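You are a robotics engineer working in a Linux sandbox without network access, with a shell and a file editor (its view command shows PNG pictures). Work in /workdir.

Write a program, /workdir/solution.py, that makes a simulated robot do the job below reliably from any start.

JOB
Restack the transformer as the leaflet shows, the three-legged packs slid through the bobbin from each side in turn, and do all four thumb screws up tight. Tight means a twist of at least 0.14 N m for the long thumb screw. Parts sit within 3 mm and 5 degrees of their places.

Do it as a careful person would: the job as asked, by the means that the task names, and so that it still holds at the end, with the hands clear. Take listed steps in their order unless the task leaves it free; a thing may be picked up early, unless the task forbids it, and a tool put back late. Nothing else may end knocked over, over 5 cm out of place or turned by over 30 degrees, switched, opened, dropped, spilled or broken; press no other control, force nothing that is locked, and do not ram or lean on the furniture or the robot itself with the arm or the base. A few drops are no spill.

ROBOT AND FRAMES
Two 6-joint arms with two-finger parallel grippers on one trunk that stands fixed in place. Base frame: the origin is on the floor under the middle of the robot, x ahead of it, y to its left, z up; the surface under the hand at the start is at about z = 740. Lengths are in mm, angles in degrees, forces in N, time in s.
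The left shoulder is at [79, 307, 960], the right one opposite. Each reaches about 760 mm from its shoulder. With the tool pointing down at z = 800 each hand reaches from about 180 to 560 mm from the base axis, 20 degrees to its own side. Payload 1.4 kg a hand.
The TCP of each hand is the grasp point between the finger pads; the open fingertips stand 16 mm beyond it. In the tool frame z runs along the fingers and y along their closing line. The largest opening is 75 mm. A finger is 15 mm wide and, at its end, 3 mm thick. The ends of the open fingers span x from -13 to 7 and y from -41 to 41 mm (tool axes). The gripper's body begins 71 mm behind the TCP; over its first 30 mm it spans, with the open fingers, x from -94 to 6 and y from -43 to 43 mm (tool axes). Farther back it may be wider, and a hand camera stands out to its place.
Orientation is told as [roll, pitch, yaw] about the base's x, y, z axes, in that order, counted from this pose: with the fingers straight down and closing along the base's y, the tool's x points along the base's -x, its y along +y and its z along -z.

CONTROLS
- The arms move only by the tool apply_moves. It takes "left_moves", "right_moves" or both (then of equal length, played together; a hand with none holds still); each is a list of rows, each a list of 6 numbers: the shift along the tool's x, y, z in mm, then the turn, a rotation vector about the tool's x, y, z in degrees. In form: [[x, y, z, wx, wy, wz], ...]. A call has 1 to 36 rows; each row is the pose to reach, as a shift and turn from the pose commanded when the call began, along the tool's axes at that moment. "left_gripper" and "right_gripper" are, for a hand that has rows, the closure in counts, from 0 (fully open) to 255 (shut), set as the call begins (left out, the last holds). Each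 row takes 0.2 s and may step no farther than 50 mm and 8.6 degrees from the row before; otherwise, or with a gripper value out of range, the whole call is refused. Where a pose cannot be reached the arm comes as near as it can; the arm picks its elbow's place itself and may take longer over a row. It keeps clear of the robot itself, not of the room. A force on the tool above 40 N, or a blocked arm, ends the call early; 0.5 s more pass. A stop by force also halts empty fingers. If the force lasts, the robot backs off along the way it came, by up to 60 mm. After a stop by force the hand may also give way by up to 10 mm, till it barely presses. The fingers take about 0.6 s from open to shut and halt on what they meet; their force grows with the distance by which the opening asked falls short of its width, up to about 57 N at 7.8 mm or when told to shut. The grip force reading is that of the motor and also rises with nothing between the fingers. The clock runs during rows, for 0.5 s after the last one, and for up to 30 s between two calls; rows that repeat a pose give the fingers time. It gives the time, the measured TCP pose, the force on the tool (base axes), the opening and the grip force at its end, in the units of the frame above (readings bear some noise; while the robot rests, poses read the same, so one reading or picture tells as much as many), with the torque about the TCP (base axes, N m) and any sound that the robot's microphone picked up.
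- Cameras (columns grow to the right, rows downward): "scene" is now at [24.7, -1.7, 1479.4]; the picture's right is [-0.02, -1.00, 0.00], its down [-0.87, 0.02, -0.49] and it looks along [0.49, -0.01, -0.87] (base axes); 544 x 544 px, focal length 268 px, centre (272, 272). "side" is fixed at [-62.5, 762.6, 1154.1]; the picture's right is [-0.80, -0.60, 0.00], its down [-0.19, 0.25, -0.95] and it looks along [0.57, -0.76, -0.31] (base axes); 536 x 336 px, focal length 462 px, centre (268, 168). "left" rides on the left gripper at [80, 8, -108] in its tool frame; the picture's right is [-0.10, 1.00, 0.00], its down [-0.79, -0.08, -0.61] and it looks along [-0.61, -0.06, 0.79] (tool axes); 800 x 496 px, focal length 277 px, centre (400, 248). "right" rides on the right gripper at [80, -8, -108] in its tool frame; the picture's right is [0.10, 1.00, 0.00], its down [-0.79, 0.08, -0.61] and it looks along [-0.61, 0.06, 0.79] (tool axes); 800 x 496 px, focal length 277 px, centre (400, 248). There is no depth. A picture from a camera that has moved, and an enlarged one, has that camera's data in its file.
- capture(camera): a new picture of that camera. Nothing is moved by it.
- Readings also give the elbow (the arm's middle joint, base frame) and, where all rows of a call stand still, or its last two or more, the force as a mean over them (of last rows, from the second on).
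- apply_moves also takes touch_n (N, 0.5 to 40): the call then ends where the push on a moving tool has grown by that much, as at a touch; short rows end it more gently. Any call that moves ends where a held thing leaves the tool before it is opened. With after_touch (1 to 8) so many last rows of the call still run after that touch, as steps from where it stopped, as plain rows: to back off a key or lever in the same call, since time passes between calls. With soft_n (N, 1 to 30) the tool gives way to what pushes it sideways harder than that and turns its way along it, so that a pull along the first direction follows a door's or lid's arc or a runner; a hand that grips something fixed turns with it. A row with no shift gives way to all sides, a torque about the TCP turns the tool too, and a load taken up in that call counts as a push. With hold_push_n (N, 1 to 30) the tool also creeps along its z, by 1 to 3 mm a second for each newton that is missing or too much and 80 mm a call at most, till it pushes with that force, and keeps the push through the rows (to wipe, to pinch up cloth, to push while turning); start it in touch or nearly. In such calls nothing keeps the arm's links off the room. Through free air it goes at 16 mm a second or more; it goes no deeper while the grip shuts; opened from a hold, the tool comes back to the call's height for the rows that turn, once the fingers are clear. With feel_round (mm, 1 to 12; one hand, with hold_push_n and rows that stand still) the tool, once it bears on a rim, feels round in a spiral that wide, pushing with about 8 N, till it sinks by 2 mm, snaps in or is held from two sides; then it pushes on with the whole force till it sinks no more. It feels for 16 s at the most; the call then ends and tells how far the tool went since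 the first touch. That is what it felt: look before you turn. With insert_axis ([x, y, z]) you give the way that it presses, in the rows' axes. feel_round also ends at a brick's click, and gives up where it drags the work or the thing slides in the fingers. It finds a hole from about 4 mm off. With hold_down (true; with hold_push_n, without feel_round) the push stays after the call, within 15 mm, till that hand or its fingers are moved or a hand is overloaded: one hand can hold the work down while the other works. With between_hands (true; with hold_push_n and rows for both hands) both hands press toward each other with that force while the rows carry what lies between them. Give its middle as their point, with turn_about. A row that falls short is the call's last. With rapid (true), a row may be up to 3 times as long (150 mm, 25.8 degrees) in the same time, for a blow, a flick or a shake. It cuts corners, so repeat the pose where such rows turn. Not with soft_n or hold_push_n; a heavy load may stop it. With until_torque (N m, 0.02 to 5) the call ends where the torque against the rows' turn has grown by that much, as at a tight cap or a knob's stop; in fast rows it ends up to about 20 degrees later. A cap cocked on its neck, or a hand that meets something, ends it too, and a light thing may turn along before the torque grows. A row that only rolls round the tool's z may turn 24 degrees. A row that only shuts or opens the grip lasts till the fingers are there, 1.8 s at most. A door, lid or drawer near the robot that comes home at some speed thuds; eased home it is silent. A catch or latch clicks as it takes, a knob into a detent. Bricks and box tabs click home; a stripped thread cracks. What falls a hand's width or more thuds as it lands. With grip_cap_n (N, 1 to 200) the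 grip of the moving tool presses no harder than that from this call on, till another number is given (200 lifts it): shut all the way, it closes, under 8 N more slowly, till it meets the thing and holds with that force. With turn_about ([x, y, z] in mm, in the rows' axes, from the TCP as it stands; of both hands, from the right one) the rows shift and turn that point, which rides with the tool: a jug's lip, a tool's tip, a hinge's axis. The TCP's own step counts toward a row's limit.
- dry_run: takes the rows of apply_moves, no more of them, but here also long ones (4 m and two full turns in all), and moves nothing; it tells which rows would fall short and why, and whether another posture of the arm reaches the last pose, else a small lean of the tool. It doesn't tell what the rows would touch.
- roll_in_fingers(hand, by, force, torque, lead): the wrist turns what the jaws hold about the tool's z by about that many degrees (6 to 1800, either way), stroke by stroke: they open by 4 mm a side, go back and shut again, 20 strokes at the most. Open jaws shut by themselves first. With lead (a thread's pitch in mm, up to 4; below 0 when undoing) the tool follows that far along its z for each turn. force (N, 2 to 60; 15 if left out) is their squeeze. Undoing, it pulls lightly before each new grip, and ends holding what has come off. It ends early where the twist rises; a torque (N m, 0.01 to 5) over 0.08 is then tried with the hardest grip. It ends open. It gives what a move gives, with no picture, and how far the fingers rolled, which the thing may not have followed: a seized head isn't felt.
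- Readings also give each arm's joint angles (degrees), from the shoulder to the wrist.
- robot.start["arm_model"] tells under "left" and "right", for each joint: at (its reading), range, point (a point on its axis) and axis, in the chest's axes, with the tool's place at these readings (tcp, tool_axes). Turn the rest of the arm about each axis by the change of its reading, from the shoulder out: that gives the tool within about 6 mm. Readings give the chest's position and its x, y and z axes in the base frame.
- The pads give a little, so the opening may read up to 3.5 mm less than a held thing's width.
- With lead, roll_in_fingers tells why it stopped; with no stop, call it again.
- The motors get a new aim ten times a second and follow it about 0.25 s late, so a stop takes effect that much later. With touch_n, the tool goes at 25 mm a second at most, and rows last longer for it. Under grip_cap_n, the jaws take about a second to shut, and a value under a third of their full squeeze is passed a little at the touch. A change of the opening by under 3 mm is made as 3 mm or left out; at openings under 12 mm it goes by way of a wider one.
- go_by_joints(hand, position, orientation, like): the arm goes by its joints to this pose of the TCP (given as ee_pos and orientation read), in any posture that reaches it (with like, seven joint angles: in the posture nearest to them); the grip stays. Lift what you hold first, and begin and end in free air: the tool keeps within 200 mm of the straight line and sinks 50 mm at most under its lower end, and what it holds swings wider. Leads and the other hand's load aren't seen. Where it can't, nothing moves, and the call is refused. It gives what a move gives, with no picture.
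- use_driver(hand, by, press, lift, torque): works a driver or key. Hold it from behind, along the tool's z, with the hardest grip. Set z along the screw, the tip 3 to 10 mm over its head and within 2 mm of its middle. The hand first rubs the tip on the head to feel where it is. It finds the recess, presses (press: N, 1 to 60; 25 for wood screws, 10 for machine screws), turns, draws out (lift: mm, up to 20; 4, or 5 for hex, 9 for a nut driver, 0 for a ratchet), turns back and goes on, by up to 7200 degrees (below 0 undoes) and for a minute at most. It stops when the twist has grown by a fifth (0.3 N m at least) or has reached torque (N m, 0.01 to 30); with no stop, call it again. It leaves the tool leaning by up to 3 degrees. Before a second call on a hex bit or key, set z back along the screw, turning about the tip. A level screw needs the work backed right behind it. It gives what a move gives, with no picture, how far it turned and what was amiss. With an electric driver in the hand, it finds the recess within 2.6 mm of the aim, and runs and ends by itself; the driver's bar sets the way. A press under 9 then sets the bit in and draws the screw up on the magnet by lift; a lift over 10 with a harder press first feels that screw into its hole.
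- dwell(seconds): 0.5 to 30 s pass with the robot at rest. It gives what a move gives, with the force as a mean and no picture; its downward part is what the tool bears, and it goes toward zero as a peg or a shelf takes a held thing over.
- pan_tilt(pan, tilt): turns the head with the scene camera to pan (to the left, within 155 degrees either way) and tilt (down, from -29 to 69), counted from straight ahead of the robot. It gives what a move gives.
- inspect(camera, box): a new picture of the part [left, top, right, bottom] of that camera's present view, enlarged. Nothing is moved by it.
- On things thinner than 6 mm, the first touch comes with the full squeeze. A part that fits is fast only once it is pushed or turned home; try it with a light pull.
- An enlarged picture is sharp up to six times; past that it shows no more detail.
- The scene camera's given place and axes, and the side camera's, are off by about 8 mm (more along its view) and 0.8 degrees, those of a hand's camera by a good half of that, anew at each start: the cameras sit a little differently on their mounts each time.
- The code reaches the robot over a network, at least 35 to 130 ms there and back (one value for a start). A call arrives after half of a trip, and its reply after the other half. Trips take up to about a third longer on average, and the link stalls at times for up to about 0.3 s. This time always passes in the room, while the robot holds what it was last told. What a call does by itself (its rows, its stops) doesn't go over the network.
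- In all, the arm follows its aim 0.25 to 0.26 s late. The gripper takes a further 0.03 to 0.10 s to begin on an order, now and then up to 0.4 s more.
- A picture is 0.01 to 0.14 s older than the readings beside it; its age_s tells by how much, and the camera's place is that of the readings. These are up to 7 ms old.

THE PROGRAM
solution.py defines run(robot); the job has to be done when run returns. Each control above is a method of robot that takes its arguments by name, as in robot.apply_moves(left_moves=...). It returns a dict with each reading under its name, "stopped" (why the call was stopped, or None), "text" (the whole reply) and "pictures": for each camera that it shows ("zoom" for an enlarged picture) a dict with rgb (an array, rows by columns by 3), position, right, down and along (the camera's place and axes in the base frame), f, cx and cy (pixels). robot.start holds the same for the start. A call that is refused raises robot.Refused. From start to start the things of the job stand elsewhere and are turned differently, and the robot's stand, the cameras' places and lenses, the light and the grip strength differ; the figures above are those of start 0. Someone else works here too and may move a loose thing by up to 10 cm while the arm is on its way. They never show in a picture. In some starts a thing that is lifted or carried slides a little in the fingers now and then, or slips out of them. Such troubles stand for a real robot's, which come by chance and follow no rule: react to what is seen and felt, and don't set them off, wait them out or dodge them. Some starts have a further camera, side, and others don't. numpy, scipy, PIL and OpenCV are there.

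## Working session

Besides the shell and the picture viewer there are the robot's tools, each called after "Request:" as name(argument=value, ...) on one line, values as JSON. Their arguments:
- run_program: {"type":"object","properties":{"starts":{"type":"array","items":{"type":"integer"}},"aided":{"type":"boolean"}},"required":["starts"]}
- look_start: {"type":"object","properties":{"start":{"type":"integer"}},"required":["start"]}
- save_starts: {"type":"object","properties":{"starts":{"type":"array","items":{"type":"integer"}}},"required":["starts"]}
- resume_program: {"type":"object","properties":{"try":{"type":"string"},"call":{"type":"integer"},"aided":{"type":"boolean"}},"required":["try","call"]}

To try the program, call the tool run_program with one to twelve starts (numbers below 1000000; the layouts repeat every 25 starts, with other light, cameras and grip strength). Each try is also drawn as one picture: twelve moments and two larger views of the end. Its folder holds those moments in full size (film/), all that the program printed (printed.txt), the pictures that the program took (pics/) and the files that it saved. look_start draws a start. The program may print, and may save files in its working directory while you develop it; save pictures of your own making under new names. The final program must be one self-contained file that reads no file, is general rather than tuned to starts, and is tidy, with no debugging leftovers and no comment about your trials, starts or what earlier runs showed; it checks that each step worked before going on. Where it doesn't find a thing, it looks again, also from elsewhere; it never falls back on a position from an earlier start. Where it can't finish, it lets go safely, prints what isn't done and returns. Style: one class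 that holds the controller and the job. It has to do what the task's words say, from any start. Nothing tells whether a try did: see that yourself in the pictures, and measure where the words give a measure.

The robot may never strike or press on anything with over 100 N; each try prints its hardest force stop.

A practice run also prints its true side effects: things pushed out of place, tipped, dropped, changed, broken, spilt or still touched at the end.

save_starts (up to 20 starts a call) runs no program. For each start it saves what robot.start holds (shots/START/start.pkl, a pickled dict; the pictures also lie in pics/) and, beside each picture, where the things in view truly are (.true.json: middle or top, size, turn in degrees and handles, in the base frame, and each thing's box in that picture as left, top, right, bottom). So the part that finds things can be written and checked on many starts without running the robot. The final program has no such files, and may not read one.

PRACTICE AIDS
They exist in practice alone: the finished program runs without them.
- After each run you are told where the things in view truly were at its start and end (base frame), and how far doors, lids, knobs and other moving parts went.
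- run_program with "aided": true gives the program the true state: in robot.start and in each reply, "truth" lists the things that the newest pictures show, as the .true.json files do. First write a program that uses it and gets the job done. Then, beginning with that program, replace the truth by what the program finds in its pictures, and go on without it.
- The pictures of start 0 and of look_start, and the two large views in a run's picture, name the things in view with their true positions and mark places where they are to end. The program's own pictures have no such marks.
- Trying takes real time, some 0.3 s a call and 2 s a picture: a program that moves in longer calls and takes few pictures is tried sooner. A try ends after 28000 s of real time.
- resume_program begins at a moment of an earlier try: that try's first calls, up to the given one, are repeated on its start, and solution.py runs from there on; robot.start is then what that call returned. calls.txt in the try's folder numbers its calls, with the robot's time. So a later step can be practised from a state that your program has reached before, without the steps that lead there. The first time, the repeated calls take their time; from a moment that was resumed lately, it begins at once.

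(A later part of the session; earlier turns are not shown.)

```bash
cd /workdir && cat src/job.py
```

```text
class Restacker:
    """The controller of the two arms, and the job of restacking the transformer."""

    def __init__(self, robot):
        self.robot, self.reply = robot, robot.start
        pictures = robot.start["pictures"]
        self.command = {h: read_pose(self.reply, h) for h in SIDE}
        self.in_step = {h: False for h in SIDE}
        self.mounts = {h: inv(self.command[h]) @ camera_pose(pictures[h]) for h in SIDE}
        self.lenses = {c: make_view(pictures[c], ORIGIN) for c in ("left", "right", "scene")}
        self.scene_pose = ORIGIN
        self.foot_guess = pose(None, [460, 30, TABLE_HEIGHT - TABLE_Z])
        self.errors = np.zeros(len(ERROR_SPREAD))
        self.sightings = {h: [] for h in SIDE}
        self.finger_fits = {}
        self.fix = {h: ORIGIN for h in SIDE}
        self.slack = {h: np.zeros(6) for h in SIDE}
        self.things, self.rails, self.held = [], [], None

    # ------------------------------------------------------------ where the hands truly are
    def own_errors(self, hand, errors=None):
        """Joint offsets (6), the camera mount's error (6) and the sag of the joints that bear weight (4)."""
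        errors = self.errors if errors is None else errors
        return errors[6:22] if hand == "left" else errors[22:38]

    def foot_pose(self, errors=None):
        return twisted(self.foot_guess, (self.errors if errors is None else errors)[:6])

    def mount(self, hand, errors=None):
        return twisted(self.mounts[hand], self.own_errors(hand, errors)[6:12])

    def joint_errors(self, hand, q, errors=None):
        own, a = self.own_errors(hand, errors), np.radians(q)
        forearm, wrist = a[..., 1] + a[..., 2] - 0.24, a[..., 1] + a[..., 2] + a[..., 3]
        load = np.stack([np.sin(a[..., 1]) - 0.7, np.sin(forearm) - 0.9, np.sin(wrist), np.cos(a[..., 4])], -1)
        offsets = np.zeros(np.shape(q)) + own[:6]
        offsets[..., 1:5] += own[12:16] * load
        return offsets

    def modelled(self, hand, q, errors=None):
        """The tool's pose in the work's frame at these joint readings."""
        return inv(self.foot_pose(errors)) @ forward(hand, q + self.joint_errors(hand, q, errors))

    def joints(self, hand):
        return inverse(hand, read_pose(self.reply, hand))

    def tool_pose(self, hand):
        return self.fix[hand] @ self.modelled(hand, self.joints(hand))

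    def joints_for(self, hand, T):
        q = inverse(hand, self.foot_pose() @ inv(self.fix[hand]) @ T)
        return q - self.joint_errors(hand, q)

    def opening(self, hand):
        return self.reply[hand + "_opening"]

    def calibrate(self):
        """Solves for the arms' and cameras' errors from all sightings of the foot and of the fingers."""
        def misses(errors):
            out = [errors / ERROR_SPREAD]
            for hand, seen in self.sightings.items():
                if seen:
                    T = self.modelled(hand, np.array([s["q"] for s in seen]), errors) @ self.mount(hand, errors)
                    T = T @ np.array([s["foot"] for s in seen])
                    out.append(np.einsum("nij,nj->ni", np.array([s["weight"] for s in seen]), np.c_[T[:, :3, 3], rotvec(T)]).ravel())
                if hand in self.finger_fits:
                    tool_in_camera, weight = self.finger_fits[hand]
                    out.append(weight @ twist(self.mount(hand, errors) @ tool_in_camera, ORIGIN))
            return np.concatenate(out)

        for step in range(3):
            r = misses(self.errors)
            J = np.array([misses(self.errors + 1e-3 * e) - r for e in np.eye(len(self.errors))]).T / 1e-3
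            w = np.ones(len(r)) if step == 0 else 1 / np.sqrt(1 + (r / 2) ** 2)
            w[:len(self.errors)] = 1
            self.errors = self.errors - np.linalg.solve(J.T @ (J * w[:, None]), J.T @ (w * r))
        self.fix = {h: ORIGIN for h in SIDE}

    def add_sighting(self, hand, view, fit):
        q = self.joints(hand)
        T = self.modelled(hand, q + np.vstack([np.zeros(6), np.diag(JOINT_PLAY)]))
        T = T[1:] @ inv(T[0])
        play = np.c_[T[:, :3, 3], rotvec(T)]
        spread = np.linalg.inv(fit["info"]) + play.T @ play + np.diag([0.15, 0.15, 0.15, 0.05, 0.05, 0.05]) ** 2
        self.sightings[hand].append({"q": q, "foot": inv(view["T"]) @ fit["T"], "weight": np.linalg.cholesky(np.linalg.inv(spread)).T})
        self.calibrate()

    # ------------------------------------------------------------ motion
    def send(self, hand, commands, **options):
        """Plays commanded poses as rows; tells whether all of them were played."""
        for i in range(0, len(commands), 36):
            back = inv(self.command[hand])
            rows = [[float(v) for v in np.r_[(back @ T)[:3, 3], rotvec(back @ T)]] for T in commands[i:i + 36]]
            self.reply = self.robot.apply_moves(**{hand + "_moves": rows}, **options)
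            self.command[hand] = commands[i:i + 36][-1]
            if self.reply["stopped"] or "out of reach" in self.reply["text"]:
                log('STOP', self.reply["text"][:300])  #D
                self.command[hand], self.in_step[hand] = read_pose(self.reply, hand), False
                self.slack[hand] = np.zeros(6)
                return False
        return True

    def aim(self, hand, T):
        """The command that brings the tool to a pose."""
        return twisted(forward(hand, self.joints_for(hand, T)), self.slack[hand])

    def glide(self, hand, *poses, step=15.0, rest=1, **options):
        """Moves the tool through the poses on straight lines."""
        commands = [self.command[hand]]
        for T in poses:
            start, end = commands[-1], self.aim(hand, T)
            d = twist(end, start)
            n = int(max(np.linalg.norm(d[:3]) / step, np.linalg.norm(d[3:]) / 8.2)) + 1
            commands += [between(start, end, k / n) for k in range(1, n + 1)]
        return self.send(hand, commands[1:] + commands[-1:] * rest, **options)

    def resume_step(self, hand):
        """Gives the arm an absolute command, so that the commanded pose is known again."""
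        if not self.in_step[hand]:
            T = read_pose(self.reply, hand)
            try:
                self.reply = self.robot.go_by_joints(hand=hand, position=self.reply[hand + "_ee_pos"],
                                                     orientation=self.reply[hand + "_orientation"])
            except self.robot.Refused:
                return
            self.command[hand], self.in_step[hand] = T, True

    def swing(self, hand, *joint_goals):
        """Moves the joints evenly through the given readings."""
        commands, q = [], inverse(hand, self.command[hand])
        for goal in joint_goals:
            T = forward(hand, q + np.linspace(0, 1, 21)[:, None] * (goal - q))
            shift = np.linalg.norm(np.diff(T[:, :3, 3], axis=0), axis=1).max()
            angle = np.linalg.norm(rotvec(T[1:] @ np.linalg.inv(T[:-1])), axis=1).max()
            n = int(20 * max(shift / (30 if self.holds(hand) else 45), angle / 8.2)) + 1
            commands += list(forward(hand, q + np.linspace(0, 1, n + 1)[1:, None] * (goal - q)))
            q = goal
        self.slack[hand] = np.zeros(6)
        return self.send(hand, commands + commands[-1:])

    def settle(self, hand, T, tolerance, marks=FINGER_MARKS, tries=10):
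        """Nudges the command till the tool's marks rest within the tolerance of where T puts them; tells whether they do."""
        for attempt in range(tries + 1):
            now = self.tool_pose(hand)
            miss = twist(T, now)
            trace(self, hand, T, attempt)  #D
            if (np.abs(move(T, marks) - move(now, marks)) < tolerance).all():
                return True
            if attempt < tries:
                if attempt or np.linalg.norm(twist(self.aim(hand, T), self.command[hand])) < 0.05:
                    self.slack[hand] = np.clip(self.slack[hand] + 0.55 * miss, -SLACK_LIMIT, SLACK_LIMIT)
                if not self.glide(hand, T, rest=0):
                    break
        return False

    def jaws(self, hand, opening, rows=None, **options):
        counts = int(round(np.clip(255 * (1 - opening / 75), 0, 255)))
        rows = rows or 1 + int(abs(opening - self.opening(hand)) / 25)
        self.send(hand, [self.command[hand]] * rows, **{hand + "_gripper": counts}, **options)
        return self.opening(hand)

    # ------------------------------------------------------------ room to move
    def holds(self, hand):
        return self.held is not None and self.held["hand"] == hand

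    def hand_items(self, hand, T=None):
        """The hand's shape and that of its load, with their poses."""
        T = self.tool_pose(hand) if T is None else T
        load = [(self.held["kind"], T @ self.held["grip"])] if self.holds(hand) else []
        return [(hand_shape(round(self.opening(hand))), T)] + load

    def arm_points(self, hand, q):
        links = move(inv(self.foot_pose()), forward(hand, q, links=True))
        return np.vstack([np.linspace(a, b, 6) for a, b in zip(links[1:], links[2:])])

    def pose_of(self, thing):
        return self.tool_pose(thing["hand"]) @ thing["grip"] if thing is self.held else thing["T"]

    def items(self, *without):
        return [(t["kind"], self.pose_of(t)) for t in self.things if not any(t is other for other in without)]

    def surroundings(self, hand=None, without=None):
        """All that a hand must keep off, the other arm too if the hand is named; the floors count a little lower than they are."""
        items = [(model, lifted(ORIGIN, -1.0)) for model in (ROOM, FIXTURE)] + [(FOOT, ORIGIN)] + self.rails + self.items(without, self.held)
        if hand:
            other = OTHER[hand]
            items += self.hand_items(other) + [(LINK, pose(None, p)) for p in self.arm_points(other, self.joints(other))]
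        return bulk(items)

    def room_at(self, hand, body, T, world, far=15.0):
        """The clearance of the hand and the arm with the tool at T."""
        arm = gap(self.arm_points(hand, self.joints_for(hand, T)), world, 45 + far) - 45
        return min(clearance(body, T, world, far), arm)

    def route(self, hand, goal, margin):
        """Joint goals that lead to the goal's readings over all obstacles."""
        world, body = self.surroundings(hand), bulk(self.hand_items(hand, ORIGIN))
        ends = [self.joints(hand), goal]
        poses = [self.fix[hand] @ self.modelled(hand, q) for q in ends]
        needs = [min(margin, clearance(body, T, world, margin) - 1.5) for T in poses]
        best = None
        for height, inward in ((-99, 0), (50, 0), (80, 0), (110, 0), (140, 30), (180, 60), (220, 120)):
            path = list(ends)
            for k, T in enumerate(poses):
                if T[2, 3] < height - 10:
                    back = unit(np.r_[move(inv(self.foot_pose()), [60, 300 * SIDE[hand], 0])[:2] - T[:2, 3], 0])
                    via = self.joints_for(hand, shifted(T, inward * back + [0, 0, height - T[2, 3]]))
                    path.insert(len(path) - 1, np.clip(via, LIMITS[:, 0] + [4, 4, 20, 4, 4, 4], LIMITS[:, 1] - 4))
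            steps = np.vstack([np.linspace(a, b, int(np.abs(b - a).max() / 4 + np.abs(b - a)[:3].max() / 2) + 2) for a, b in zip(path, path[1:])])
            worst = margin
            for q, T in zip(steps, self.fix[hand] @ self.modelled(hand, steps)):
                need = min([margin] + [n + 0.15 * np.linalg.norm(twist(T, end)) for n, end in zip(needs, poses)])
                worst = min(worst, clearance(body, T, world, margin) - need, gap(self.arm_points(hand, q), world, 60) - 45)
                if best and worst < best[0]:
                    break
            if best is None or worst > best[0]:
                best = worst, path[1:]
            if worst >= 0:
                break
        if best[0] < -0.7 * margin:
            raise RuntimeError("no free way for the %s hand" % hand)
        return best[1]

    def travel(self, hand, T, margin=15.0):
        self.resume_step(hand)
        if np.linalg.norm(twist(T, self.tool_pose(hand))) > 90:
            self.fix[hand] = ORIGIN
        if not self.swing(hand, *self.route(hand, self.joints_for(hand, T), margin)):
            raise RuntimeError("the %s arm was stopped on its way" % hand)

    def park(self, hand):
        rest = inv(self.foot_pose()) @ tool(20 * SIDE[hand], 0, 0, [250, 520 * SIDE[hand], 1000])
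        if np.linalg.norm(twist(rest, self.tool_pose(hand))) > 40:
            self.travel(hand, rest, 25)

    # ------------------------------------------------------------ looking
    def cover(self, camera):
        """The solids of the hands that may stand in a camera's way."""
        return [s for hand in SIDE for model, T in self.hand_items(hand)[:1]
                for s in moved_solids(T, model["solids"][:9] if hand == camera else model["solids"])]

    def eye(self, camera):
        return self.scene_pose if camera == "scene" else self.tool_pose(camera) @ self.mount(camera)

    def picture(self, camera, points, margin=8.0):
        """A view of the camera, enlarged to hold the points and margin mm round them."""
        lens = dict(self.lenses[camera], T=self.eye(camera))
        full = np.array(lens["rgb"].shape[1::-1])
        uv, depth = project(lens, points)
        pad = margin * lens["f"] / max(depth.mean(), 50)
        low, high = np.clip(uv.min(0) - pad, 0, full), np.clip(uv.max(0) + pad, 0, full)
        size = full * np.clip(((high - low) / full).max(), 1 / 6, 1)
        corner = np.clip((low + high - size) / 2, 0, full - size)
        reply = self.robot.inspect(camera=camera, box=[int(v) for v in np.r_[corner, corner + size]])
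        return make_view(reply["pictures"]["zoom"], lens["T"], self.cover(camera))

    def overview(self):
        """Enlarged tiles of the scene camera over the whole board, joined into one view."""
        uv = project(dict(self.lenses["scene"], T=self.scene_pose), [(x, y, BOARD_Z) for x in (-205, 215) for y in (-490, 490)])[0]
        low, high = np.clip(uv.min(0), 0, 544), np.clip(uv.max(0), 0, 544)
        counts = np.ceil((high - low) / 105).astype(int)
        size = int(((high - low) / counts).max())
        left, top = np.clip((low + high - counts * size) / 2, 0, 544 - counts * size).astype(int).tolist()
        tiles = [[self.robot.inspect(camera="scene", box=[u, v, u + size, v + size])["pictures"]["zoom"]
                  for u in range(left, left + counts[0] * size, size)] for v in range(top, top + counts[1] * size, size)]
        whole = dict(tiles[0][0], rgb=np.vstack([np.hstack([tile["rgb"] for tile in row]) for row in tiles]))
        return make_view(whole, self.scene_pose, self.cover("scene"))

    def viewpoints(self, hand, target, distances, heights=(35, 50, 65, 80)):
        """Reachable tool poses from which the hand's camera looks at the target past its fingers."""
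        poses = []
        for height in heights:
            for heading in range(0, 360, 20):
                towards = turn("z", heading) @ turn("y", height)
                for spin in (0, 45, -45, 90, -90):
                    R = towards @ turn("x", spin) @ turn("y", -76) @ DOWN
                    poses += [pose(R, target - d * towards[:, 0] - R @ self.mount(hand)[:3, 3]) for d in distances]
        poses = np.array(poses)
        q = self.joints_for(hand, poses)
        return poses[reserve(q) > 6], q[reserve(q) > 6]

    def viewpoint(self, hand, points, cost, distances=(190, 240), blockers=(), margin=20.0, heights=(35, 50, 65, 80)):
        """The cheapest free pose for a look at the points; cost takes the sight line's direction and the joint angles."""
        target = points.mean(0)
        world, body = self.surroundings(hand), bulk(self.hand_items(hand, ORIGIN))
        poses, q = self.viewpoints(hand, target, distances, heights)
        eyes = (poses @ self.mount(hand))[:, :3, 3]
        costs = np.array([cost(unit(target - eye), angles) for eye, angles in zip(eyes, q)])
        best, choice = np.inf, None
        for i in np.argsort(costs):
            if costs[i] >= best:
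                break
            total = costs[i] + 8 * hidden(points, eyes[i], in_line(blockers, eyes[i], target, 50)).mean()
            if total < best and self.room_at(hand, body, poses[i], world, margin) > margin - 0.01:
                best, choice = total, poses[i]
        return choice

    def part_solids(self, without=None):
        return [s for model, T in self.items(without) for s in moved_solids(T, model["solids"])]

    def known_solids(self, without=None):
        return FOOT["solids"] + FIXTURE["solids"][1:] + self.part_solids(without)

    def fit_foot(self, view, radius):
        """Where the foot shows in the view, at most radius mm from where it should."""
        view = crop(view, ORIGIN[:3, 3], 130, self.part_solids())
        spread = np.array([0.5, 0.5, 0.5, 0.12, 0.12, 0.15]) * radius
        guesses = [ORIGIN]
        if radius > 12:
            guesses = [pose(turn("z", yaw), step * unit(view["T"][:3, 3])) for yaw in (-6, -3, 0, 3, 6) for step in (-12, 0, 12)]
        starts = search(FOOT, guesses, view, radius, grain=1.0 if radius > 12 else 0.6, keep=3 if radius > 12 else 1)
        reaches = (3, 2, 1.5, 1, 0.6, 0.4, 0.3) if radius > 5 else (1.5, 1, 0.6, 0.4, 0.3)
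        fits = [refine(FOOT, T, [view], spread, ORIGIN, reaches) for T in starts + ([ORIGIN] if radius < 12 else [])]
        return max(fits, key=lambda fit: fit["match"], default={"match": 0.0, "T": ORIGIN})

    def anchor(self, hand, view, T):
        """Corrects the hand's pose, and the view's, by the pose T at which the work was seen."""
        self.fix[hand] = inv(T) @ self.fix[hand]
        view["T"], view["cover"] = self.eye(hand), self.cover(hand)

    def find_foot(self):
        """Finds the foot with the scene camera, which sets the work's frame."""
        for pan, tilt in ((0, 58), (12, 52), (-12, 64)):
            self.reply = self.robot.pan_tilt(pan=pan, tilt=tilt)
            picture = self.robot.capture(camera="scene")["pictures"]["scene"]
            camera = camera_pose(picture)
            whole = make_view(picture, camera)
            for uv in blobs(whole, "blue", 110, self.foot_guess[:3, 3])[:4]:
                place = on_level(whole, uv, TABLE_HEIGHT - TABLE_Z + PLATE_Z) - [0, 0, PLATE_Z]
                self.scene_pose = inv(pose(None, place)) @ camera
                view = dict(self.picture("scene", FOOT["points"], 45), cover=[])
                starts = search(FOOT, [pose(turn("z", yaw)) for yaw in range(-12, 13, 4)], view, 35, grain=1.0)
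                fit = max((refine(FOOT, T, [view], (20, 20, 20, 0.6, 0.6, 2), None, (3, 2, 1.5, 1, 0.6, 0.4)) for T in starts),
                          key=lambda item: item["match"], default={"match": 0.0})
                log('foot', place, fit["match"])  #D
                if fit["match"] > 0.55:
                    self.scene_pose = inv(fit["T"]) @ self.scene_pose
                    middle = project(whole, place + fit["T"][:3, 3])[0]
                    self.foot_guess = pose(turn("z", rotvec(fit["T"])[2]), on_level(whole, middle, place[2]))
                    return
        raise RuntimeError("the transformer's foot was not found")

    def survey(self):
        """Looks over the whole board with the scene camera, the arms out of the way."""
        for hand in SIDE:
            self.park(hand)
        view = self.overview()
        fixture = joined([(FOOT, ORIGIN), (FIXTURE, ORIGIN)])
        fit = refine(fixture, ORIGIN, [dict(view, cover=view["cover"] + self.part_solids(), cache={})], (2, 2, 4, 0.6, 0.6, 0.6), None, (5, 3, 2, 1.2, 0.8))
        log('survey', fit["match"], twist(fit["T"], ORIGIN))  #D
        if fit["match"] > 0.4:
            view["T"] = self.scene_pose = inv(fit["T"]) @ self.scene_pose
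        self.notice(view, 6, KINDS)

    def refit(self, thing, view, radius, spread=(6, 6, 3, 5, 5, 8), level=True):
        """The part's fit near its known pose."""
        T = thing["T"]
        guesses = [pose(turn("z", yaw) @ T[:3, :3], T[:3, 3]) for yaw in ((-7, 0, 7) if radius > 6 else (0,))]
        return fit_part(thing["kind"], guesses, crop(view, T[:3, 3], 75 + radius, self.known_solids(thing)), radius, spread, level, keep=2)

    def in_view(self, thing, view):
        """The share of the part that the view should show."""
        points = move(thing["T"], thing["kind"]["points"][::4])
        uv, depth = project(view, points)
        inside = (depth > 20) & (uv > 0).all(1) & (uv < view["rgb"].shape[1::-1]).all(1)
        blockers = in_line(view["cover"] + self.known_solids(thing), view["T"][:3, 3], thing["T"][:3, 3], 65)
        return float((inside & ~hidden(points, view["T"][:3, 3], blockers)).mean())

    def notice(self, view, radius, kinds):
        """Brings the list of loose parts up to date with a view."""
        for thing in [t for t in self.things if not t["placed"] and t is not self.held]:
            share = self.in_view(thing, view)
            if share > 0.45:
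                fit = self.refit(thing, view, radius)
                log('  refit', thing["kind"]["name"], round(share, 2), round(fit["score"], 2), twist(fit.get("T", thing["T"]), thing["T"]))  #D
                if fit["score"] > LIKELY + 0.08:
                    thing["T"] = right_way_up(thing["kind"], fit["T"])
                elif share > 0.75:
                    self.things = [t for t in self.things if t is not thing]
        for kind in kinds:
            missing = kind["count"] - sum(t["kind"] is kind for t in self.things)
            for fit in find_parts(kind, view, self.known_solids() + ROOM["solids"][1:], missing) if missing > 0 else []:
                log('  found', kind["name"], round(fit["score"], 2), twist(fit["T"], ORIGIN))  #D
                self.things.append({"kind": kind, "T": right_way_up(kind, fit["T"]), "placed": False})
        keep(self, view, 'notice')  #D

    def calibrate_fingers(self, hand):
        """Finds the fingers in their own camera's pictures, at two openings."""
        T, known = ORIGIN, np.diag(1 / np.array([6, 6, 8, 0.7, 0.7, 0.7]) ** 2)
        for opening in (40, 75):
            outline = finger_outline(self.jaws(hand, opening, 4))
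            view = self.picture(hand, move(self.tool_pose(hand), outline["points"]), 14)
            view["T"], view["cover"] = self.mount(hand), []
            starts = [T]
            if opening < 75:
                starts = search(outline, [pose(None, step * unit(view["T"][:3, 3])) for step in (-10, -5, 0, 5, 10)], view, 14, keep=4)
            fit = max((refine(outline, start, [view], known, T, (2.5, 1.6, 1, 0.6, 0.4, 0.3)) for start in starts), key=lambda item: item["match"])
            log(hand, 'fingers', round(fit["match"], 2), twist(fit["T"], ORIGIN))  #D
            if fit["match"] < 0.45:
                return
            T, known = fit["T"], fit["info"]
        spread = np.linalg.inv(known) + np.diag([0.1, 0.1, 0.1, 0.2, 0.1, 0.1]) ** 2
        self.finger_fits[hand] = inv(self.mount(hand)) @ T, np.linalg.cholesky(np.linalg.inv(spread)).T
        self.calibrate()

    def calibrate_arm(self, hand):
        """Looks at the foot from several postures, each as unlike the earlier ones as can be."""
        tried, frame = [], np.array([(x, y, 0.0) for x in (-30, 0, 30) for y in (-25, 0, 25)])

        def cost(direction, q):
            if not tried:
                return np.abs(q[3:] - [45, 90, 0]).sum() / 40 + abs(direction[2] + 0.85)
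            strain = np.maximum(np.abs(q[3:] - [50, 90, 0]) - [45, 40, 100], 0).sum()
            return (strain - min(np.linalg.norm((q - other) * [2, 2, 1, 1, 1.3, 0.5]) for other in tried)) / 25

        while len(self.sightings[hand]) < 5 and len(tried) < 9:
            first = len(self.sightings[hand]) < 2
            T = self.viewpoint(hand, frame, cost, (240,) if first else (200,), self.part_solids(), 45 if first else 25, (50, 65, 80))
            if T is None:
                break
            self.travel(hand, T, 40 if first else 25)
            tried.append(self.joints(hand))
            if hand not in self.finger_fits:
                self.calibrate_fingers(hand)
            view = self.picture(hand, FOOT["points"], 30 if first else 10)
            fit = self.fit_foot(view, 35 if first else 14)
            log(hand, 'sight', round(fit["match"], 2), twist(fit["T"], ORIGIN), tried[-1].round())  #D
            if fit["match"] > 0.55:
                self.add_sighting(hand, view, fit)
        if len(self.sightings[hand]) < 3:
            raise RuntimeError("the %s hand's camera doesn't find the foot" % hand)
        self.park(hand)

    def set_up(self):
        for hand in SIDE:
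            self.park(hand)
        self.find_foot()
        self.survey()
        self.rails = [(t["kind"]["rails"], pose(turn("z", bearing(t["T"][:3, 0])), (*t["T"][:2, 3], BOARD_Z + 11)))
                      for t in self.things if t["kind"]["rails"]]
        for hand in SIDE:
            self.calibrate_arm(hand)
```

```bash
cd /workdir && cat src/job2.py src/devtail.py build.sh exp/m2.py t19.py off.py t12.py dev.py
```

```text
    # ------------------------------------------------------------ planning a grip
    def plan(self, thing, T, step, hands=tuple(SIDE), near=None):
        """The cheapest way to take the part from T to one of the step's poses, or None."""
        picks, widths, costs = grip_options(thing["kind"], T)
        goals, world, options = step["poses"], self.surroundings(without=thing), []
        if near is not None:
            costs = costs + [np.linalg.norm(twist(P, near)) / 25 for P in picks]
        for hand in hands if len(picks) else ():
            q = self.joints_for(hand, picks)
            able = np.flatnonzero(np.minimum(reserve(q), reserve(self.joints_for(hand, shifted(picks, 40 * way_out(picks)))) + 3) > 4)
            places = goals[:, None] @ (inv(T) @ picks[able])[None]
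            at_goal, at_entry = self.joints_for(hand, places), self.joints_for(hand, shifted(places, step["entry"] + [0, 0, 10]))
            total = (costs + strain(q))[able] + strain(at_goal) + step["costs"][:, None] - places[..., :3, 0] @ step["facing"]
            total += 0.6 * (1 + places[..., 2, 2]) + np.abs(at_goal[..., 4] - 90) / 60 - SIDE[hand] * T[1, 3] / 800
            for g, i in np.argwhere(np.minimum(reserve(at_goal), reserve(at_entry)) > 4):
                options.append((total[g, i], hand, able[i], g))

        @lru_cache(maxsize=None)
        def at_pick(hand, i):
            rooms = []
            for spare in (12, 6):
                opening = min(int(widths[i]) + spare, 75)
                room = min(self.room_at(hand, hand_bulk(opening), shifted(picks[i], d * way_out(picks[i])), world, 6) for d in (0, 14, 34))
                rooms.append((0.4 * (6 - room) + (12 - spare) / 6 if room > 1.2 else np.inf, opening))
            return min(rooms)

        best = None
        for cost, hand, i, g in sorted(options, key=lambda option: option[0]):
            if best and cost >= best["cost"]:
                break
            cost += at_pick(hand, i)[0]
            if cost < (best["cost"] if best else np.inf):
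                room = self.room_to_place(hand, goals[g] @ inv(T) @ picks[i], widths[i], step, world)
                if room > 1.0 and (not best or cost + 0.4 * (6 - room) < best["cost"]):
                    best = {"cost": cost + 0.4 * (6 - room), "hand": hand, "pick": picks[i], "opening": at_pick(hand, i)[1],
                            "width": widths[i], "goal": goals[g]}
        return best

    def room_to_place(self, hand, T, width, step, world):
        room = self.room_at(hand, hand_bulk(min(int(width) + 7, 75)), T, world, 6)
        for opening, pose_ in ((int(width), T), (int(width), shifted(T, step["entry"])), (min(int(width) + 7, 75), shifted(T, 20 * way_out(T)))):
            if room > 0:
                room = min(room, self.room_at(hand, hand_bulk(opening), pose_, world, 6))
        return room

    # ------------------------------------------------------------ taking a part
    def look_at(self, hand, thing, radius):
        """Measures a lying part, and its neighbours, with the hand's camera; tells whether it is there."""
        kind = thing["kind"]
        view = self.picture(hand, move(thing["T"], kind["points"]), 12 + 2 * radius)
        if radius > 5:
            fit = refine(joined([(FOOT, ORIGIN), (FIXTURE, ORIGIN)]), ORIGIN, [dict(view, cover=view["cover"] + self.part_solids(), cache={})],
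                         (2.5, 2.5, 2.5, 0.15, 0.15, 0.15), None, (4, 3, 2, 1.2, 0.8))
            log('  fixture', round(fit["match"], 2), fit["count"], twist(fit["T"], ORIGIN))  #D
            if fit["match"] > 0.5:
                self.anchor(hand, view, fit["T"])
        fit = self.refit(thing, view, radius, (5, 5, 5, 6, 6, 8))
        log('  look', kind["name"], round(fit["score"], 2), fit["count"], twist(fit.get("T", thing["T"]), thing["T"]))  #D
        if fit["score"] < LIKELY + 0.1:
            keep(self, view, 'lost')  #D
            return False
        height = height_over_floor(kind, fit["T"])
        height -= RAIL_HEIGHT if kind["rails"] and height > RAIL_HEIGHT / 2 else 0
        height = height if height < 5 else 0.0
        self.anchor(hand, view, lifted(ORIGIN, height))
        thing["T"] = right_way_up(kind, lifted(fit["T"], -height))
        for other in self.things if radius > 5 else ():
            if other is not thing and not other["placed"] and self.in_view(other, view) > 0.6:
                fit = self.refit(other, view, 6)
                if fit["score"] > SURE:
                    other["T"] = right_way_up(other["kind"], fit["T"])
        keep(self, view, 'look')  #D
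        return True

    def pick(self, thing, step, plan):
        """Takes the part, looking again on the way down; gives the plan as carried out, or None."""
        hand = plan["hand"]
        self.park(OTHER[hand])
        self.travel(hand, shifted(plan["pick"], 42 * way_out(plan["pick"])))
        self.jaws(hand, plan["opening"])
        for height, radius in ((42, 12), (16, 4)):
            self.settle(hand, shifted(plan["pick"], height * way_out(plan["pick"])), 2.5 if radius > 5 else 1.5, tries=3)
            if not self.look_at(hand, thing, radius):
                self.withdraw(hand)
                self.look_for(hand, thing)
                return None
            earlier, plan = plan, self.plan(thing, thing["T"], step, (hand,), plan["pick"])
            if plan is None or np.linalg.norm(twist(plan["pick"], earlier["pick"])) > (25 if radius > 5 else 12):
                self.withdraw(hand)
                return None
            if plan["opening"] != earlier["opening"]:
                self.jaws(hand, plan["opening"])
        self.glide(hand, shifted(plan["pick"], 8 * way_out(plan["pick"])), plan["pick"], step=6)
        self.settle(hand, plan["pick"], (1.5, 1.5, 0.8), FINGER_MARKS[:2] * [1, 0.4, 1], tries=6)
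        log('  at pick', twist(self.tool_pose(hand), plan["pick"]))  #D
        grip = inv(plan["pick"]) @ thing["T"]
        grip[[0, 2], 3] = (inv(self.tool_pose(hand)) @ thing["T"])[[0, 2], 3]
        self.jaws(hand, 0, 7, grip_cap_n=thing["kind"]["force"])
        log('  gripped', self.opening(hand), self.reply[hand + "_grip_force"])  #D
        if not self.has_width(hand, plan["width"]):
            self.jaws(hand, plan["opening"], 3)
            self.withdraw(hand)
            return None
        thing.update(hand=hand, grip=grip, width=plan["width"], match=0.0)
        self.held = thing
        self.glide(hand, shifted(plan["pick"], 35 * way_out(plan["pick"])), step=8)
        self.measure_grip([self.picture(hand, move(self.pose_of(thing), thing["kind"]["points"]), 12)])
        return plan

    def has_width(self, hand, width):
        return max(width - 4, 0.25) < self.opening(hand) < width + 2.5

    def withdraw(self, hand, height=35):
        self.resume_step(hand)
        T = self.tool_pose(hand)
        self.glide(hand, shifted(T, height * way_out(T)), step=10)

    def look_for(self, hand, thing):
        """Forgets a part that is not where it was, and looks round for it."""
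        self.things = [t for t in self.things if t is not thing]
        self.notice(self.picture(hand, thing["T"][None, :3, 3], 130), 8, [thing["kind"]])

    def measure_grip(self, views):
        """Fits the held part in the views, also if it has slid in the fingers."""
        thing, kind = self.held, self.held["kind"]
        hand, T = thing["hand"], self.pose_of(thing)
        P = self.tool_pose(hand)
        views = [crop(view, T[:3, 3], 90, self.known_solids(thing)) for view in views]
        axes = np.kron(np.eye(2), P[:3, :3].T)
        loose = axes.T @ np.diag(1 / np.array([4, 1, 4, 2, 8, 2]) ** 2) @ axes
        fit = refine(kind, T, views, 16 * loose, None, (1.0, 0.6, 0.4, 0.3))
        if fit["match"] < 0.9 * thing["match"] or not thing["match"]:
            pivots = [P @ pose(None, PAD) @ pose(turn("y", angle)) @ pose(None, -PAD) @ thing["grip"] for angle in range(-18, 19, 6)]
            for start in [T] + search(kind, pivots, views[0], 9):
                wide = refine(kind, start, views, loose, None, (2.5, 1.6, 1.0, 0.6, 0.4, 0.3))
                if wide["match"] > fit["match"] + (0.04 if thing["match"] else -0.02):
                    fit = wide
        log('  grip', round(fit["match"], 2), fit["count"], twist(inv(P) @ fit["T"], thing["grip"]))  #D
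        if fit["match"] > 0.4:
            thing["grip"], thing["match"] = inv(P) @ fit["T"], fit["match"]
        keep(self, views[0], 'grip')  #D

    # ------------------------------------------------------------ putting a part in its place
    def sight_work(self, hand, radius):
        """A picture of the foot and the held part, by which the hand's pose is corrected."""
        points = np.vstack([FOOT["points"]] + [move(self.pose_of(t), t["kind"]["points"]) for t in [self.held] if t])
        view = self.picture(hand, points, 2 + radius)
        fit = self.fit_foot(view, radius)
        if fit["match"] < 0.45:
            fit = self.fit_foot(view, 14)
        log('  work', round(fit["match"], 2), fit.get("count"), twist(fit["T"], ORIGIN))  #D
        if fit["match"] < 0.45:
            keep(self, view, 'nofoot')  #D
            raise RuntimeError("the foot doesn't show in the %s hand's picture" % hand)
        self.anchor(hand, view, fit["T"])
        keep(self, view, 'work')  #D
        return view

    def steer(self, goal, tolerance, rounds=5):
        """Brings the held part to a pose, checked by pictures; tells whether it rests there."""
        thing = self.held
        hand, corners = thing["hand"], thing["kind"]["marks"]
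        for _ in range(rounds):
            self.settle(hand, goal @ inv(thing["grip"]), 0.8 * np.array(tolerance), move(thing["grip"], corners), tries=7)
            self.measure_grip([self.sight_work(hand, 3)])
            miss = move(self.pose_of(thing), corners) - move(goal, corners)
            log('  steer', twist(self.pose_of(thing), goal), np.abs(miss).max(0))  #D
            if (np.abs(miss) < tolerance).all():
                return True
        return False

    def carry(self, goal, **options):
        self.glide(self.held["hand"], goal @ inv(self.held["grip"]), **options)

    def let_go(self):
        thing = self.held
        thing["T"] = self.pose_of(thing)
        self.held = None
        self.jaws(thing["hand"], thing["width"] + 8, 3)

    def measure_placed(self, thing, view):
        fit = self.refit(thing, view, 3, (1.5, 1.5, 0.7, 1, 1, 2), False)
        log('  placed', thing["kind"]["name"], round(fit["match"], 2), fit["count"], twist(fit.get("T", ORIGIN), thing["goal"]), truths(thing["T"][:3, 3], 4))  #D
        if fit["match"] > 0.4:
            thing["T"] = fit["T"]
        keep(self, view, 'placed')  #D

    def place(self, step, plan):
        thing, hand, goal = self.held, plan["hand"], plan["goal"]
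        entry = shifted(goal, step["entry"])
        self.travel(hand, shifted(entry, 0.15 * step["entry"] + [0, 0, 20]) @ inv(thing["grip"]), 12)
        self.measure_grip([self.sight_work(hand, 8)])
        self.steer(lifted(entry, 7), (1.5, 1.5, 1.5), 1)
        self.steer(entry, step["entry_tolerance"])
        self.carry(lifted(goal, step["drop"]), step=4)
        self.steer(lifted(goal, step["drop"]), step["tolerance"])
        self.let_go()
        thing.update(placed=True, goal=goal, T=lifted(thing["T"], goal[2, 3] - thing["T"][2, 3]))
        self.withdraw(hand, 25)
        self.measure_placed(thing, self.sight_work(hand, 4))

    def do_step(self, step):
        for _ in range(6):
            loose = [t for t in self.things if t["kind"] is step["kind"] and not t["placed"]]
            plans = [(self.plan(t, t["T"], step), t) for t in loose]
            plan, thing = min([p for p in plans if p[0]], key=lambda p: p[0]["cost"])
            log('STEP', step["kind"]["name"], plan["hand"], round(plan["cost"], 1), twist(thing["T"], ORIGIN), self.joints_for(plan["hand"], plan["pick"]).round())  #D
            plan = self.pick(thing, step, plan)
            if plan:
                self.place(step, plan)
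                return


# ---- development only
import time, pickle, traceback, os
np.set_printoptions(precision=2, suppress=True, linewidth=200)
_LOG = open('log.txt', 'w')
_T0 = time.time()
_S = {'calls': 0, 'clock': 0.0, 'truth': {}, 'kept': 0}
def log(*a):
    print('[%4d c%4d t%4d cpu%4d]' % (time.time() - _T0, _S['calls'], _S['clock'], time.process_time()), *a, file=_LOG, flush=True)
def keep(job, view, tag, **extra):
    _S['kept'] += 1
    d = {k: v for k, v in view.items() if k != 'cache'}
    d['rgb'] = cv2.imencode('.jpg', view['rgb'], [cv2.IMWRITE_JPEG_QUALITY, 96])[1]
    d.update(extra, tag=tag, call=_S['calls'], tools={h: job.tool_pose(h) for h in SIDE}, mounts={h: job.mount(h) for h in SIDE},
             things=[dict(_flat(t), T=job.pose_of(t)) for t in job.things], held=None if job.held is None else _flat(job.held), truth=_S.get('last_truth'), foot=_S.get('foot'),
             reply={k: v for k, v in job.reply.items() if k not in ('pictures', 'text', 'arm_model', 'truth')})
    with open('views.pkl', 'ab') as f:
        pickle.dump(d, f)
def trace(job, hand, T, attempt):
    with open('trace.txt', 'a') as f:
        print(_S['calls'], int(hand == 'left'), attempt, *np.r_[job.joints_for(hand, T), job.joints(hand), inverse(hand, job.command[hand]), twist(T, job.tool_pose(hand))].round(3), file=f)
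def _flat(t):
    return dict(t, kind=[k is t['kind'] for k in KINDS].index(True))
class Counted:
    def __init__(self, robot):
        self._r, self.start, self.Refused = robot, robot.start, robot.Refused
        for t in robot.start.get('truth', []):
            if 'board' in t['name']:
                _S['foot'] = np.array([t['centre'][0] + 10, t['centre'][1], 774.0])
    def __getattr__(self, name):
        f = getattr(self._r, name)
        def call(**k):
            _S['calls'] += 1
            r = f(**k)
            _S['clock'] = r.get('clock', _S['clock'])
            if r.get('truth'):
                _S['last_truth'] = r['truth']
            for line in r.get('text', '').split('\n'):
                if any(w in line.lower() for w in ('sound', 'heard', 'thud', 'click', 'crack')):
                    log('SOUND', line[:200])
            return r
        return call
def truths(near=None, radius=60):
    out = []
    for t in _S.get('last_truth') or []:
        p = np.array(t['centre']) - _S.get('foot', 0)
        if 'board' not in t['name'] and (near is None or np.linalg.norm(p - near) < radius):
            out.append('%s %s y%s t%s' % (t['name'][:7], p.round(1), t.get('yaw'), t.get('tilt')))
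    return out
def checkpoint(job, name):
    d = {k: v for k, v in job.__dict__.items() if k not in ('robot', 'things', 'held', 'rails')}
    d['reply'] = {k: v for k, v in job.reply.items() if k not in ('pictures',)}
    d['lenses'] = {c: dict(v, rgb=v['rgb'].shape) for c, v in job.lenses.items()}
    d['things'] = [_flat(t) for t in job.things]
    d['held'] = None if job.held is None else [t is job.held for t in job.things].index(True)
    d['rails'] = [([k['rails'] is m for k in KINDS].index(True), T) for m, T in job.rails]
    pickle.dump((d, dict(_S)), open('state_%04d_%s.pkl' % (_S['calls'], name), 'wb'))
    log('CHECKPOINT', name)
def restore(robot, path):
    d, s = pickle.load(open(path, 'rb'))
    job = Restacker.__new__(Restacker)
    job.__dict__.update(d)
    _S.update(s)
    job.robot = robot
    job.lenses = {c: dict(v, rgb=np.zeros(v['rgb'], np.uint8)) for c, v in d['lenses'].items()}
    job.things = [dict(t, kind=KINDS[t['kind']]) for t in d['things']]
    job.held = None if d['held'] is None else job.things[d['held']]
    job.rails = [(KINDS[k]['rails'], T) for k, T in d['rails']]
    return job
def run(robot):
    robot = Counted(robot)
    try:
        job = restore(robot, RESUME) if RESUME else Restacker(robot)
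        main(job)
    except Exception:
        log(traceback.format_exc())
        print(traceback.format_exc()[-400:])
#!/bin/bash
# usage: build.sh main_file [state.pkl]
cd /workdir
cat src/kin.py src/vis.py src/parts.py src/job.py $(ls src/job2.py src/job3.py 2>/dev/null) src/devtail.py $1 > solution.py
if [ -n "$2" ]; then echo "RESUME = '$(realpath $2)'" >> solution.py; else echo "RESUME = None" >> solution.py; fi
python3 -m py_compile solution.py && python3 -m pyflakes solution.py 2>/dev/null
true
def main(job):
    if not RESUME:
        job.set_up()
        checkpoint(job, 'setup')
    steps = leaflet_steps()
    done = sum(t['placed'] for t in job.things)
    for k in range(done, UPTO):
        job.do_step(steps[k])
        checkpoint(job, 'step%d' % k)
UPTO = 3
exec(open('/workdir/dev.py').read())
def build(X=50,Y=70,top=-11,bot=-22,r=2,fx=32.95,fy=27.42,fz=-11.1,ox=22.1,oy=16.8):
    edges = [prism(rect(-fx, fx, -fy, fy), fz, 0), prism(rect(-ox, ox, -oy, oy)[::-1], fz, 0, upright=0)]
    edges += [ring(sx * HOLE_X, sy * HOLE_Y, 0, 2.25) for sx in (1, -1) for sy in (1, -1)]
    walls = [rect(-33, -22.1, -27.45, 27.45), rect(22.1, 33, -27.45, 27.45), rect(-33, 33, 16.8, 27.45), rect(-33, 33, -27.45, -16.8)]
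    P=prism(rect(-X,X,-Y,Y),bot,top,1,0.3,0,3.01)
    P=P[np.minimum(X-np.abs(P[:,0]),99)+np.minimum(Y-np.abs(P[:,1]),99)>4]
    return shape(edges, [block(w, -11.1, 0) for w in walls] + [block(rect(-48,48,-68,68), -20, -11.3)],rounded=(P,r))
G=[]
for run in ('007_start4','007_start8'):
    V=views(run); print(set(v['tag'] for v in V),len(V))
    for v in V:
        if v['f']>300 and 'fing' not in v['tag'] and v['rgb'].shape[1]==800:
            f=max((refine(FOOT,T,[v],(9,9,9,3,3,3),None,(3,2,1.5,1,.6,.4)) for T in search(FOOT,[ORIGIN],v,25,grain=1.0)),key=lambda f:f['match'],default={'match':0})
            if f['match']>0.62: G.append([[v],f['T']])
print(len(G))
par=dict(X=50.1,Y=70.1,top=-11,bot=-22,r=2,fx=32.95,fy=27.42,fz=-11.1,ox=22.1,oy=16.8)
par=fit_shape(build,par,['X','Y','top','bot','r','fz'],G,(3,3,3,1,1,1))
par=fit_shape(build,par,['X','Y','top','bot','r','fz'],G,(3,3,3,1,1,1),(0.5,0.4,0.3,0.3,0.3))
M=build(**par)
show([draw(g[0][0],[(M,g[1])]) for g in G[::max(len(G)//4,1)][:4]])
# offline helper: loads the built program's definitions and a saved state
import os,sys
os.chdir('/workdir/tmp')
exec(open('/workdir/dev.py').read())
for _f in ('job','job2','job3'):
    pass
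exec(compile(''.join(open(f'/workdir/src/{f}.py').read() for f in ('job','job2','job3','devtail') if os.path.exists(f'/workdir/src/{f}.py')),'jobs','exec'))
_LOG=sys.stdout
def keep(*a,**k): pass
def trace(*a,**k): pass
def state(run,name):
    return restore(None,glob.glob(f'/workdir/runs/{run}/state_*{name}.pkl')[0])
import sys
exec(open('/workdir/dev.py').read())
run=sys.argv[1]; calls=[int(a) for a in sys.argv[3:]]; tag=sys.argv[2]
V=[v for v in views(run,tag) if v['call'] in calls]
ims=[]
for v in V:
    v=dict(v); img=(255*(v['rgb']/255.)**(1/1.4)).astype(np.uint8)
    if os.environ.get('D','1')=='1':
        items=[(FOOT,ORIGIN)]+[(KINDS[t['kind']],t['T']) for t in v['things'] if np.linalg.norm(t['T'][:3,3]-(v['T'][:3,3]+170*v['T'][:3,2]))<160]
        for k,(m,T) in enumerate(items):
            o=[s for j,(m2,T2) in enumerate(items) if j!=k for s in moved_solids(T2,m2['solids'])]
            E=seen_edges(m,T,dict(v,cover=v['cover']+o))
            for a,b in project(v,move(T,E[:,:3]))[0]:
                cv2.circle(img,(int(a*16),int(b*16)),14,[(0,255,0),(255,0,255),(0,255,255),(255,0,0)][k%4],-1,cv2.LINE_AA,4)
    cv2.putText(img,'%s %d'%(v['tag'],v['call']),(5,20),0,0.6,(255,255,0),2)
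    ims.append(img)
show(ims,2,float(os.environ.get('S',1)))
import sys,pickle,os,time,glob
for _f in ('kin','vis','parts','arm'):
    if os.path.exists(f'/workdir/src/{_f}.py'): exec(compile(open(f'/workdir/src/{_f}.py').read(),_f,'exec'))
from PIL import Image
np.set_printoptions(precision=2,suppress=True,linewidth=200)
def load(run):
    D=pickle.load(open(f'/workdir/runs/{run}/data.pkl','rb'))
    for d in D: d['pic']['rgb']=cv2.imdecode(d['pic']['rgb'],1)
    return D
def show(ims,cols=2,scale=1.0,out='/workdir/tmp/a.png'):
    ims=[cv2.resize(i,None,fx=scale,fy=scale,interpolation=cv2.INTER_AREA if scale<1 else cv2.INTER_CUBIC) for i in ims]
    ims=[np.dstack([i]*3) if i.ndim==2 else i for i in ims]
    w=max(i.shape[1] for i in ims);h=max(i.shape[0] for i in ims)
    m=np.zeros((h*((len(ims)+cols-1)//cols),w*cols,3),np.uint8)
    for k,i in enumerate(ims): m[(k//cols)*h:(k//cols)*h+i.shape[0],(k%cols)*w:(k%cols)*w+i.shape[1]]=i
    Image.fromarray(m).save(out)
def draw(view,items,img=None,others=(),gain=1.0):
    img=(255*(view['rgb']/255.)**(1/gain)).astype(np.uint8) if img is None else img
    for k,(m,T) in enumerate(items):
        E=seen_edges(m,T,view)
        for u,v in project(view,move(T,E[:,:3]))[0]:
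            cv2.circle(img,(int(u*16),int(v*16)),14,[(0,255,0),(255,0,255),(0,255,255),(255,0,0)][k%4],-1,cv2.LINE_AA,4)
    return img
def ortho(view,T,x,y,res=10,grid=0):
    u,v=np.meshgrid(np.arange(x[0],x[1],1/res),np.arange(y[1],y[0],-1/res))
    img=sample(view['rgb'],project(view,move(T,np.dstack([u,v,0*u])))[0])
    if grid:
        for a in np.arange(np.ceil(x[0]/grid)*grid,x[1],grid):
            for b in np.arange(np.ceil(y[0]/grid)*grid,y[1],grid):
                cv2.circle(img,(int(round((a-x[0])*res)),int(round((y[1]-b)*res))),2 if a==0 or b==0 else 1,(0,255,0) if a%10==0 and b%10==0 else (255,0,255),-1)
    return img
def fit_shape(build,par,free,groups,spread,reaches=(1.2,0.8,0.5,0.3,0.3),others=()):
    """groups: list of [views,T]"""
    par=dict(par)
    for reach in reaches:
        M=build(**par); Ms=[build(**{**par,k:par[k]+1e-4}) for k in free]
        H=np.eye(len(free))*0.05; g=np.zeros(len(free)); ms=[]
        for G in groups:
            f=refine(M,G[1],G[0],spread,reaches=(reach,reach)); G[1]=T=f['T']; ms.append(f['match'])
            Js=[];ys=[];ws=[]
            for v in G[0]:
                E=seen_edges(M,T,v); Es=[seen_edges(m,T,v) for m in Ms]
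                if not len(E) or any(len(e)!=len(E) for e in Es): continue
                P,uv,n,depth=edge_geometry(v,T,E); sc=v['f']/depth
                off,firm=edge_offsets(v,uv,n,max(reach*np.median(sc),1.5))
                lat=np.c_[n,-((uv-v['c'])*n).sum(1)/v['f']]@v['T'][:3,:3].T
                J=np.c_[lat,np.radians(np.cross(P-T[:3,3],lat)),np.array([np.clip(((move(T,e[:,:3])-P)*lat).sum(1)/1e-4,-3,3) for e in Es]).T]
                y=off/sc; Js.append(J);ys.append(y);ws.append(firm*E[:,12]/(1+(y/(0.5*reach))**2)**2)
            if not Js: continue
            J=np.vstack(Js);y=np.concatenate(ys);w=np.concatenate(ws)
            A=J.T@(J*w[:,None]);b=J.T@(w*y);A[:6,:6]+=np.diag(0.1/np.array(spread)**2)
            K=A[6:,:6]@np.linalg.inv(A[:6,:6]); H+=A[6:,6:]-K@A[:6,6:]; g+=b[6:]-K@b[:6]
        d=np.linalg.solve(H,g)
        for k,x in zip(free,d): par[k]+=x
    print({k:round(float(par[k]),2) for k in free},'match',np.round(np.mean(ms),3))
    return par
def views(run,tag=None):
    out=[]
    with open(f'/workdir/runs/{run}/views.pkl','rb') as f:
        while True:
            try: d=pickle.load(f)
            except EOFError: break
            d['n']=len(out); out.append(d)
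    out=[d for d in out if tag is None or d['tag'].startswith(tag)]
    for d in out: d['rgb']=cv2.imdecode(d['rgb'],1); d['cache']={}
    return out
```

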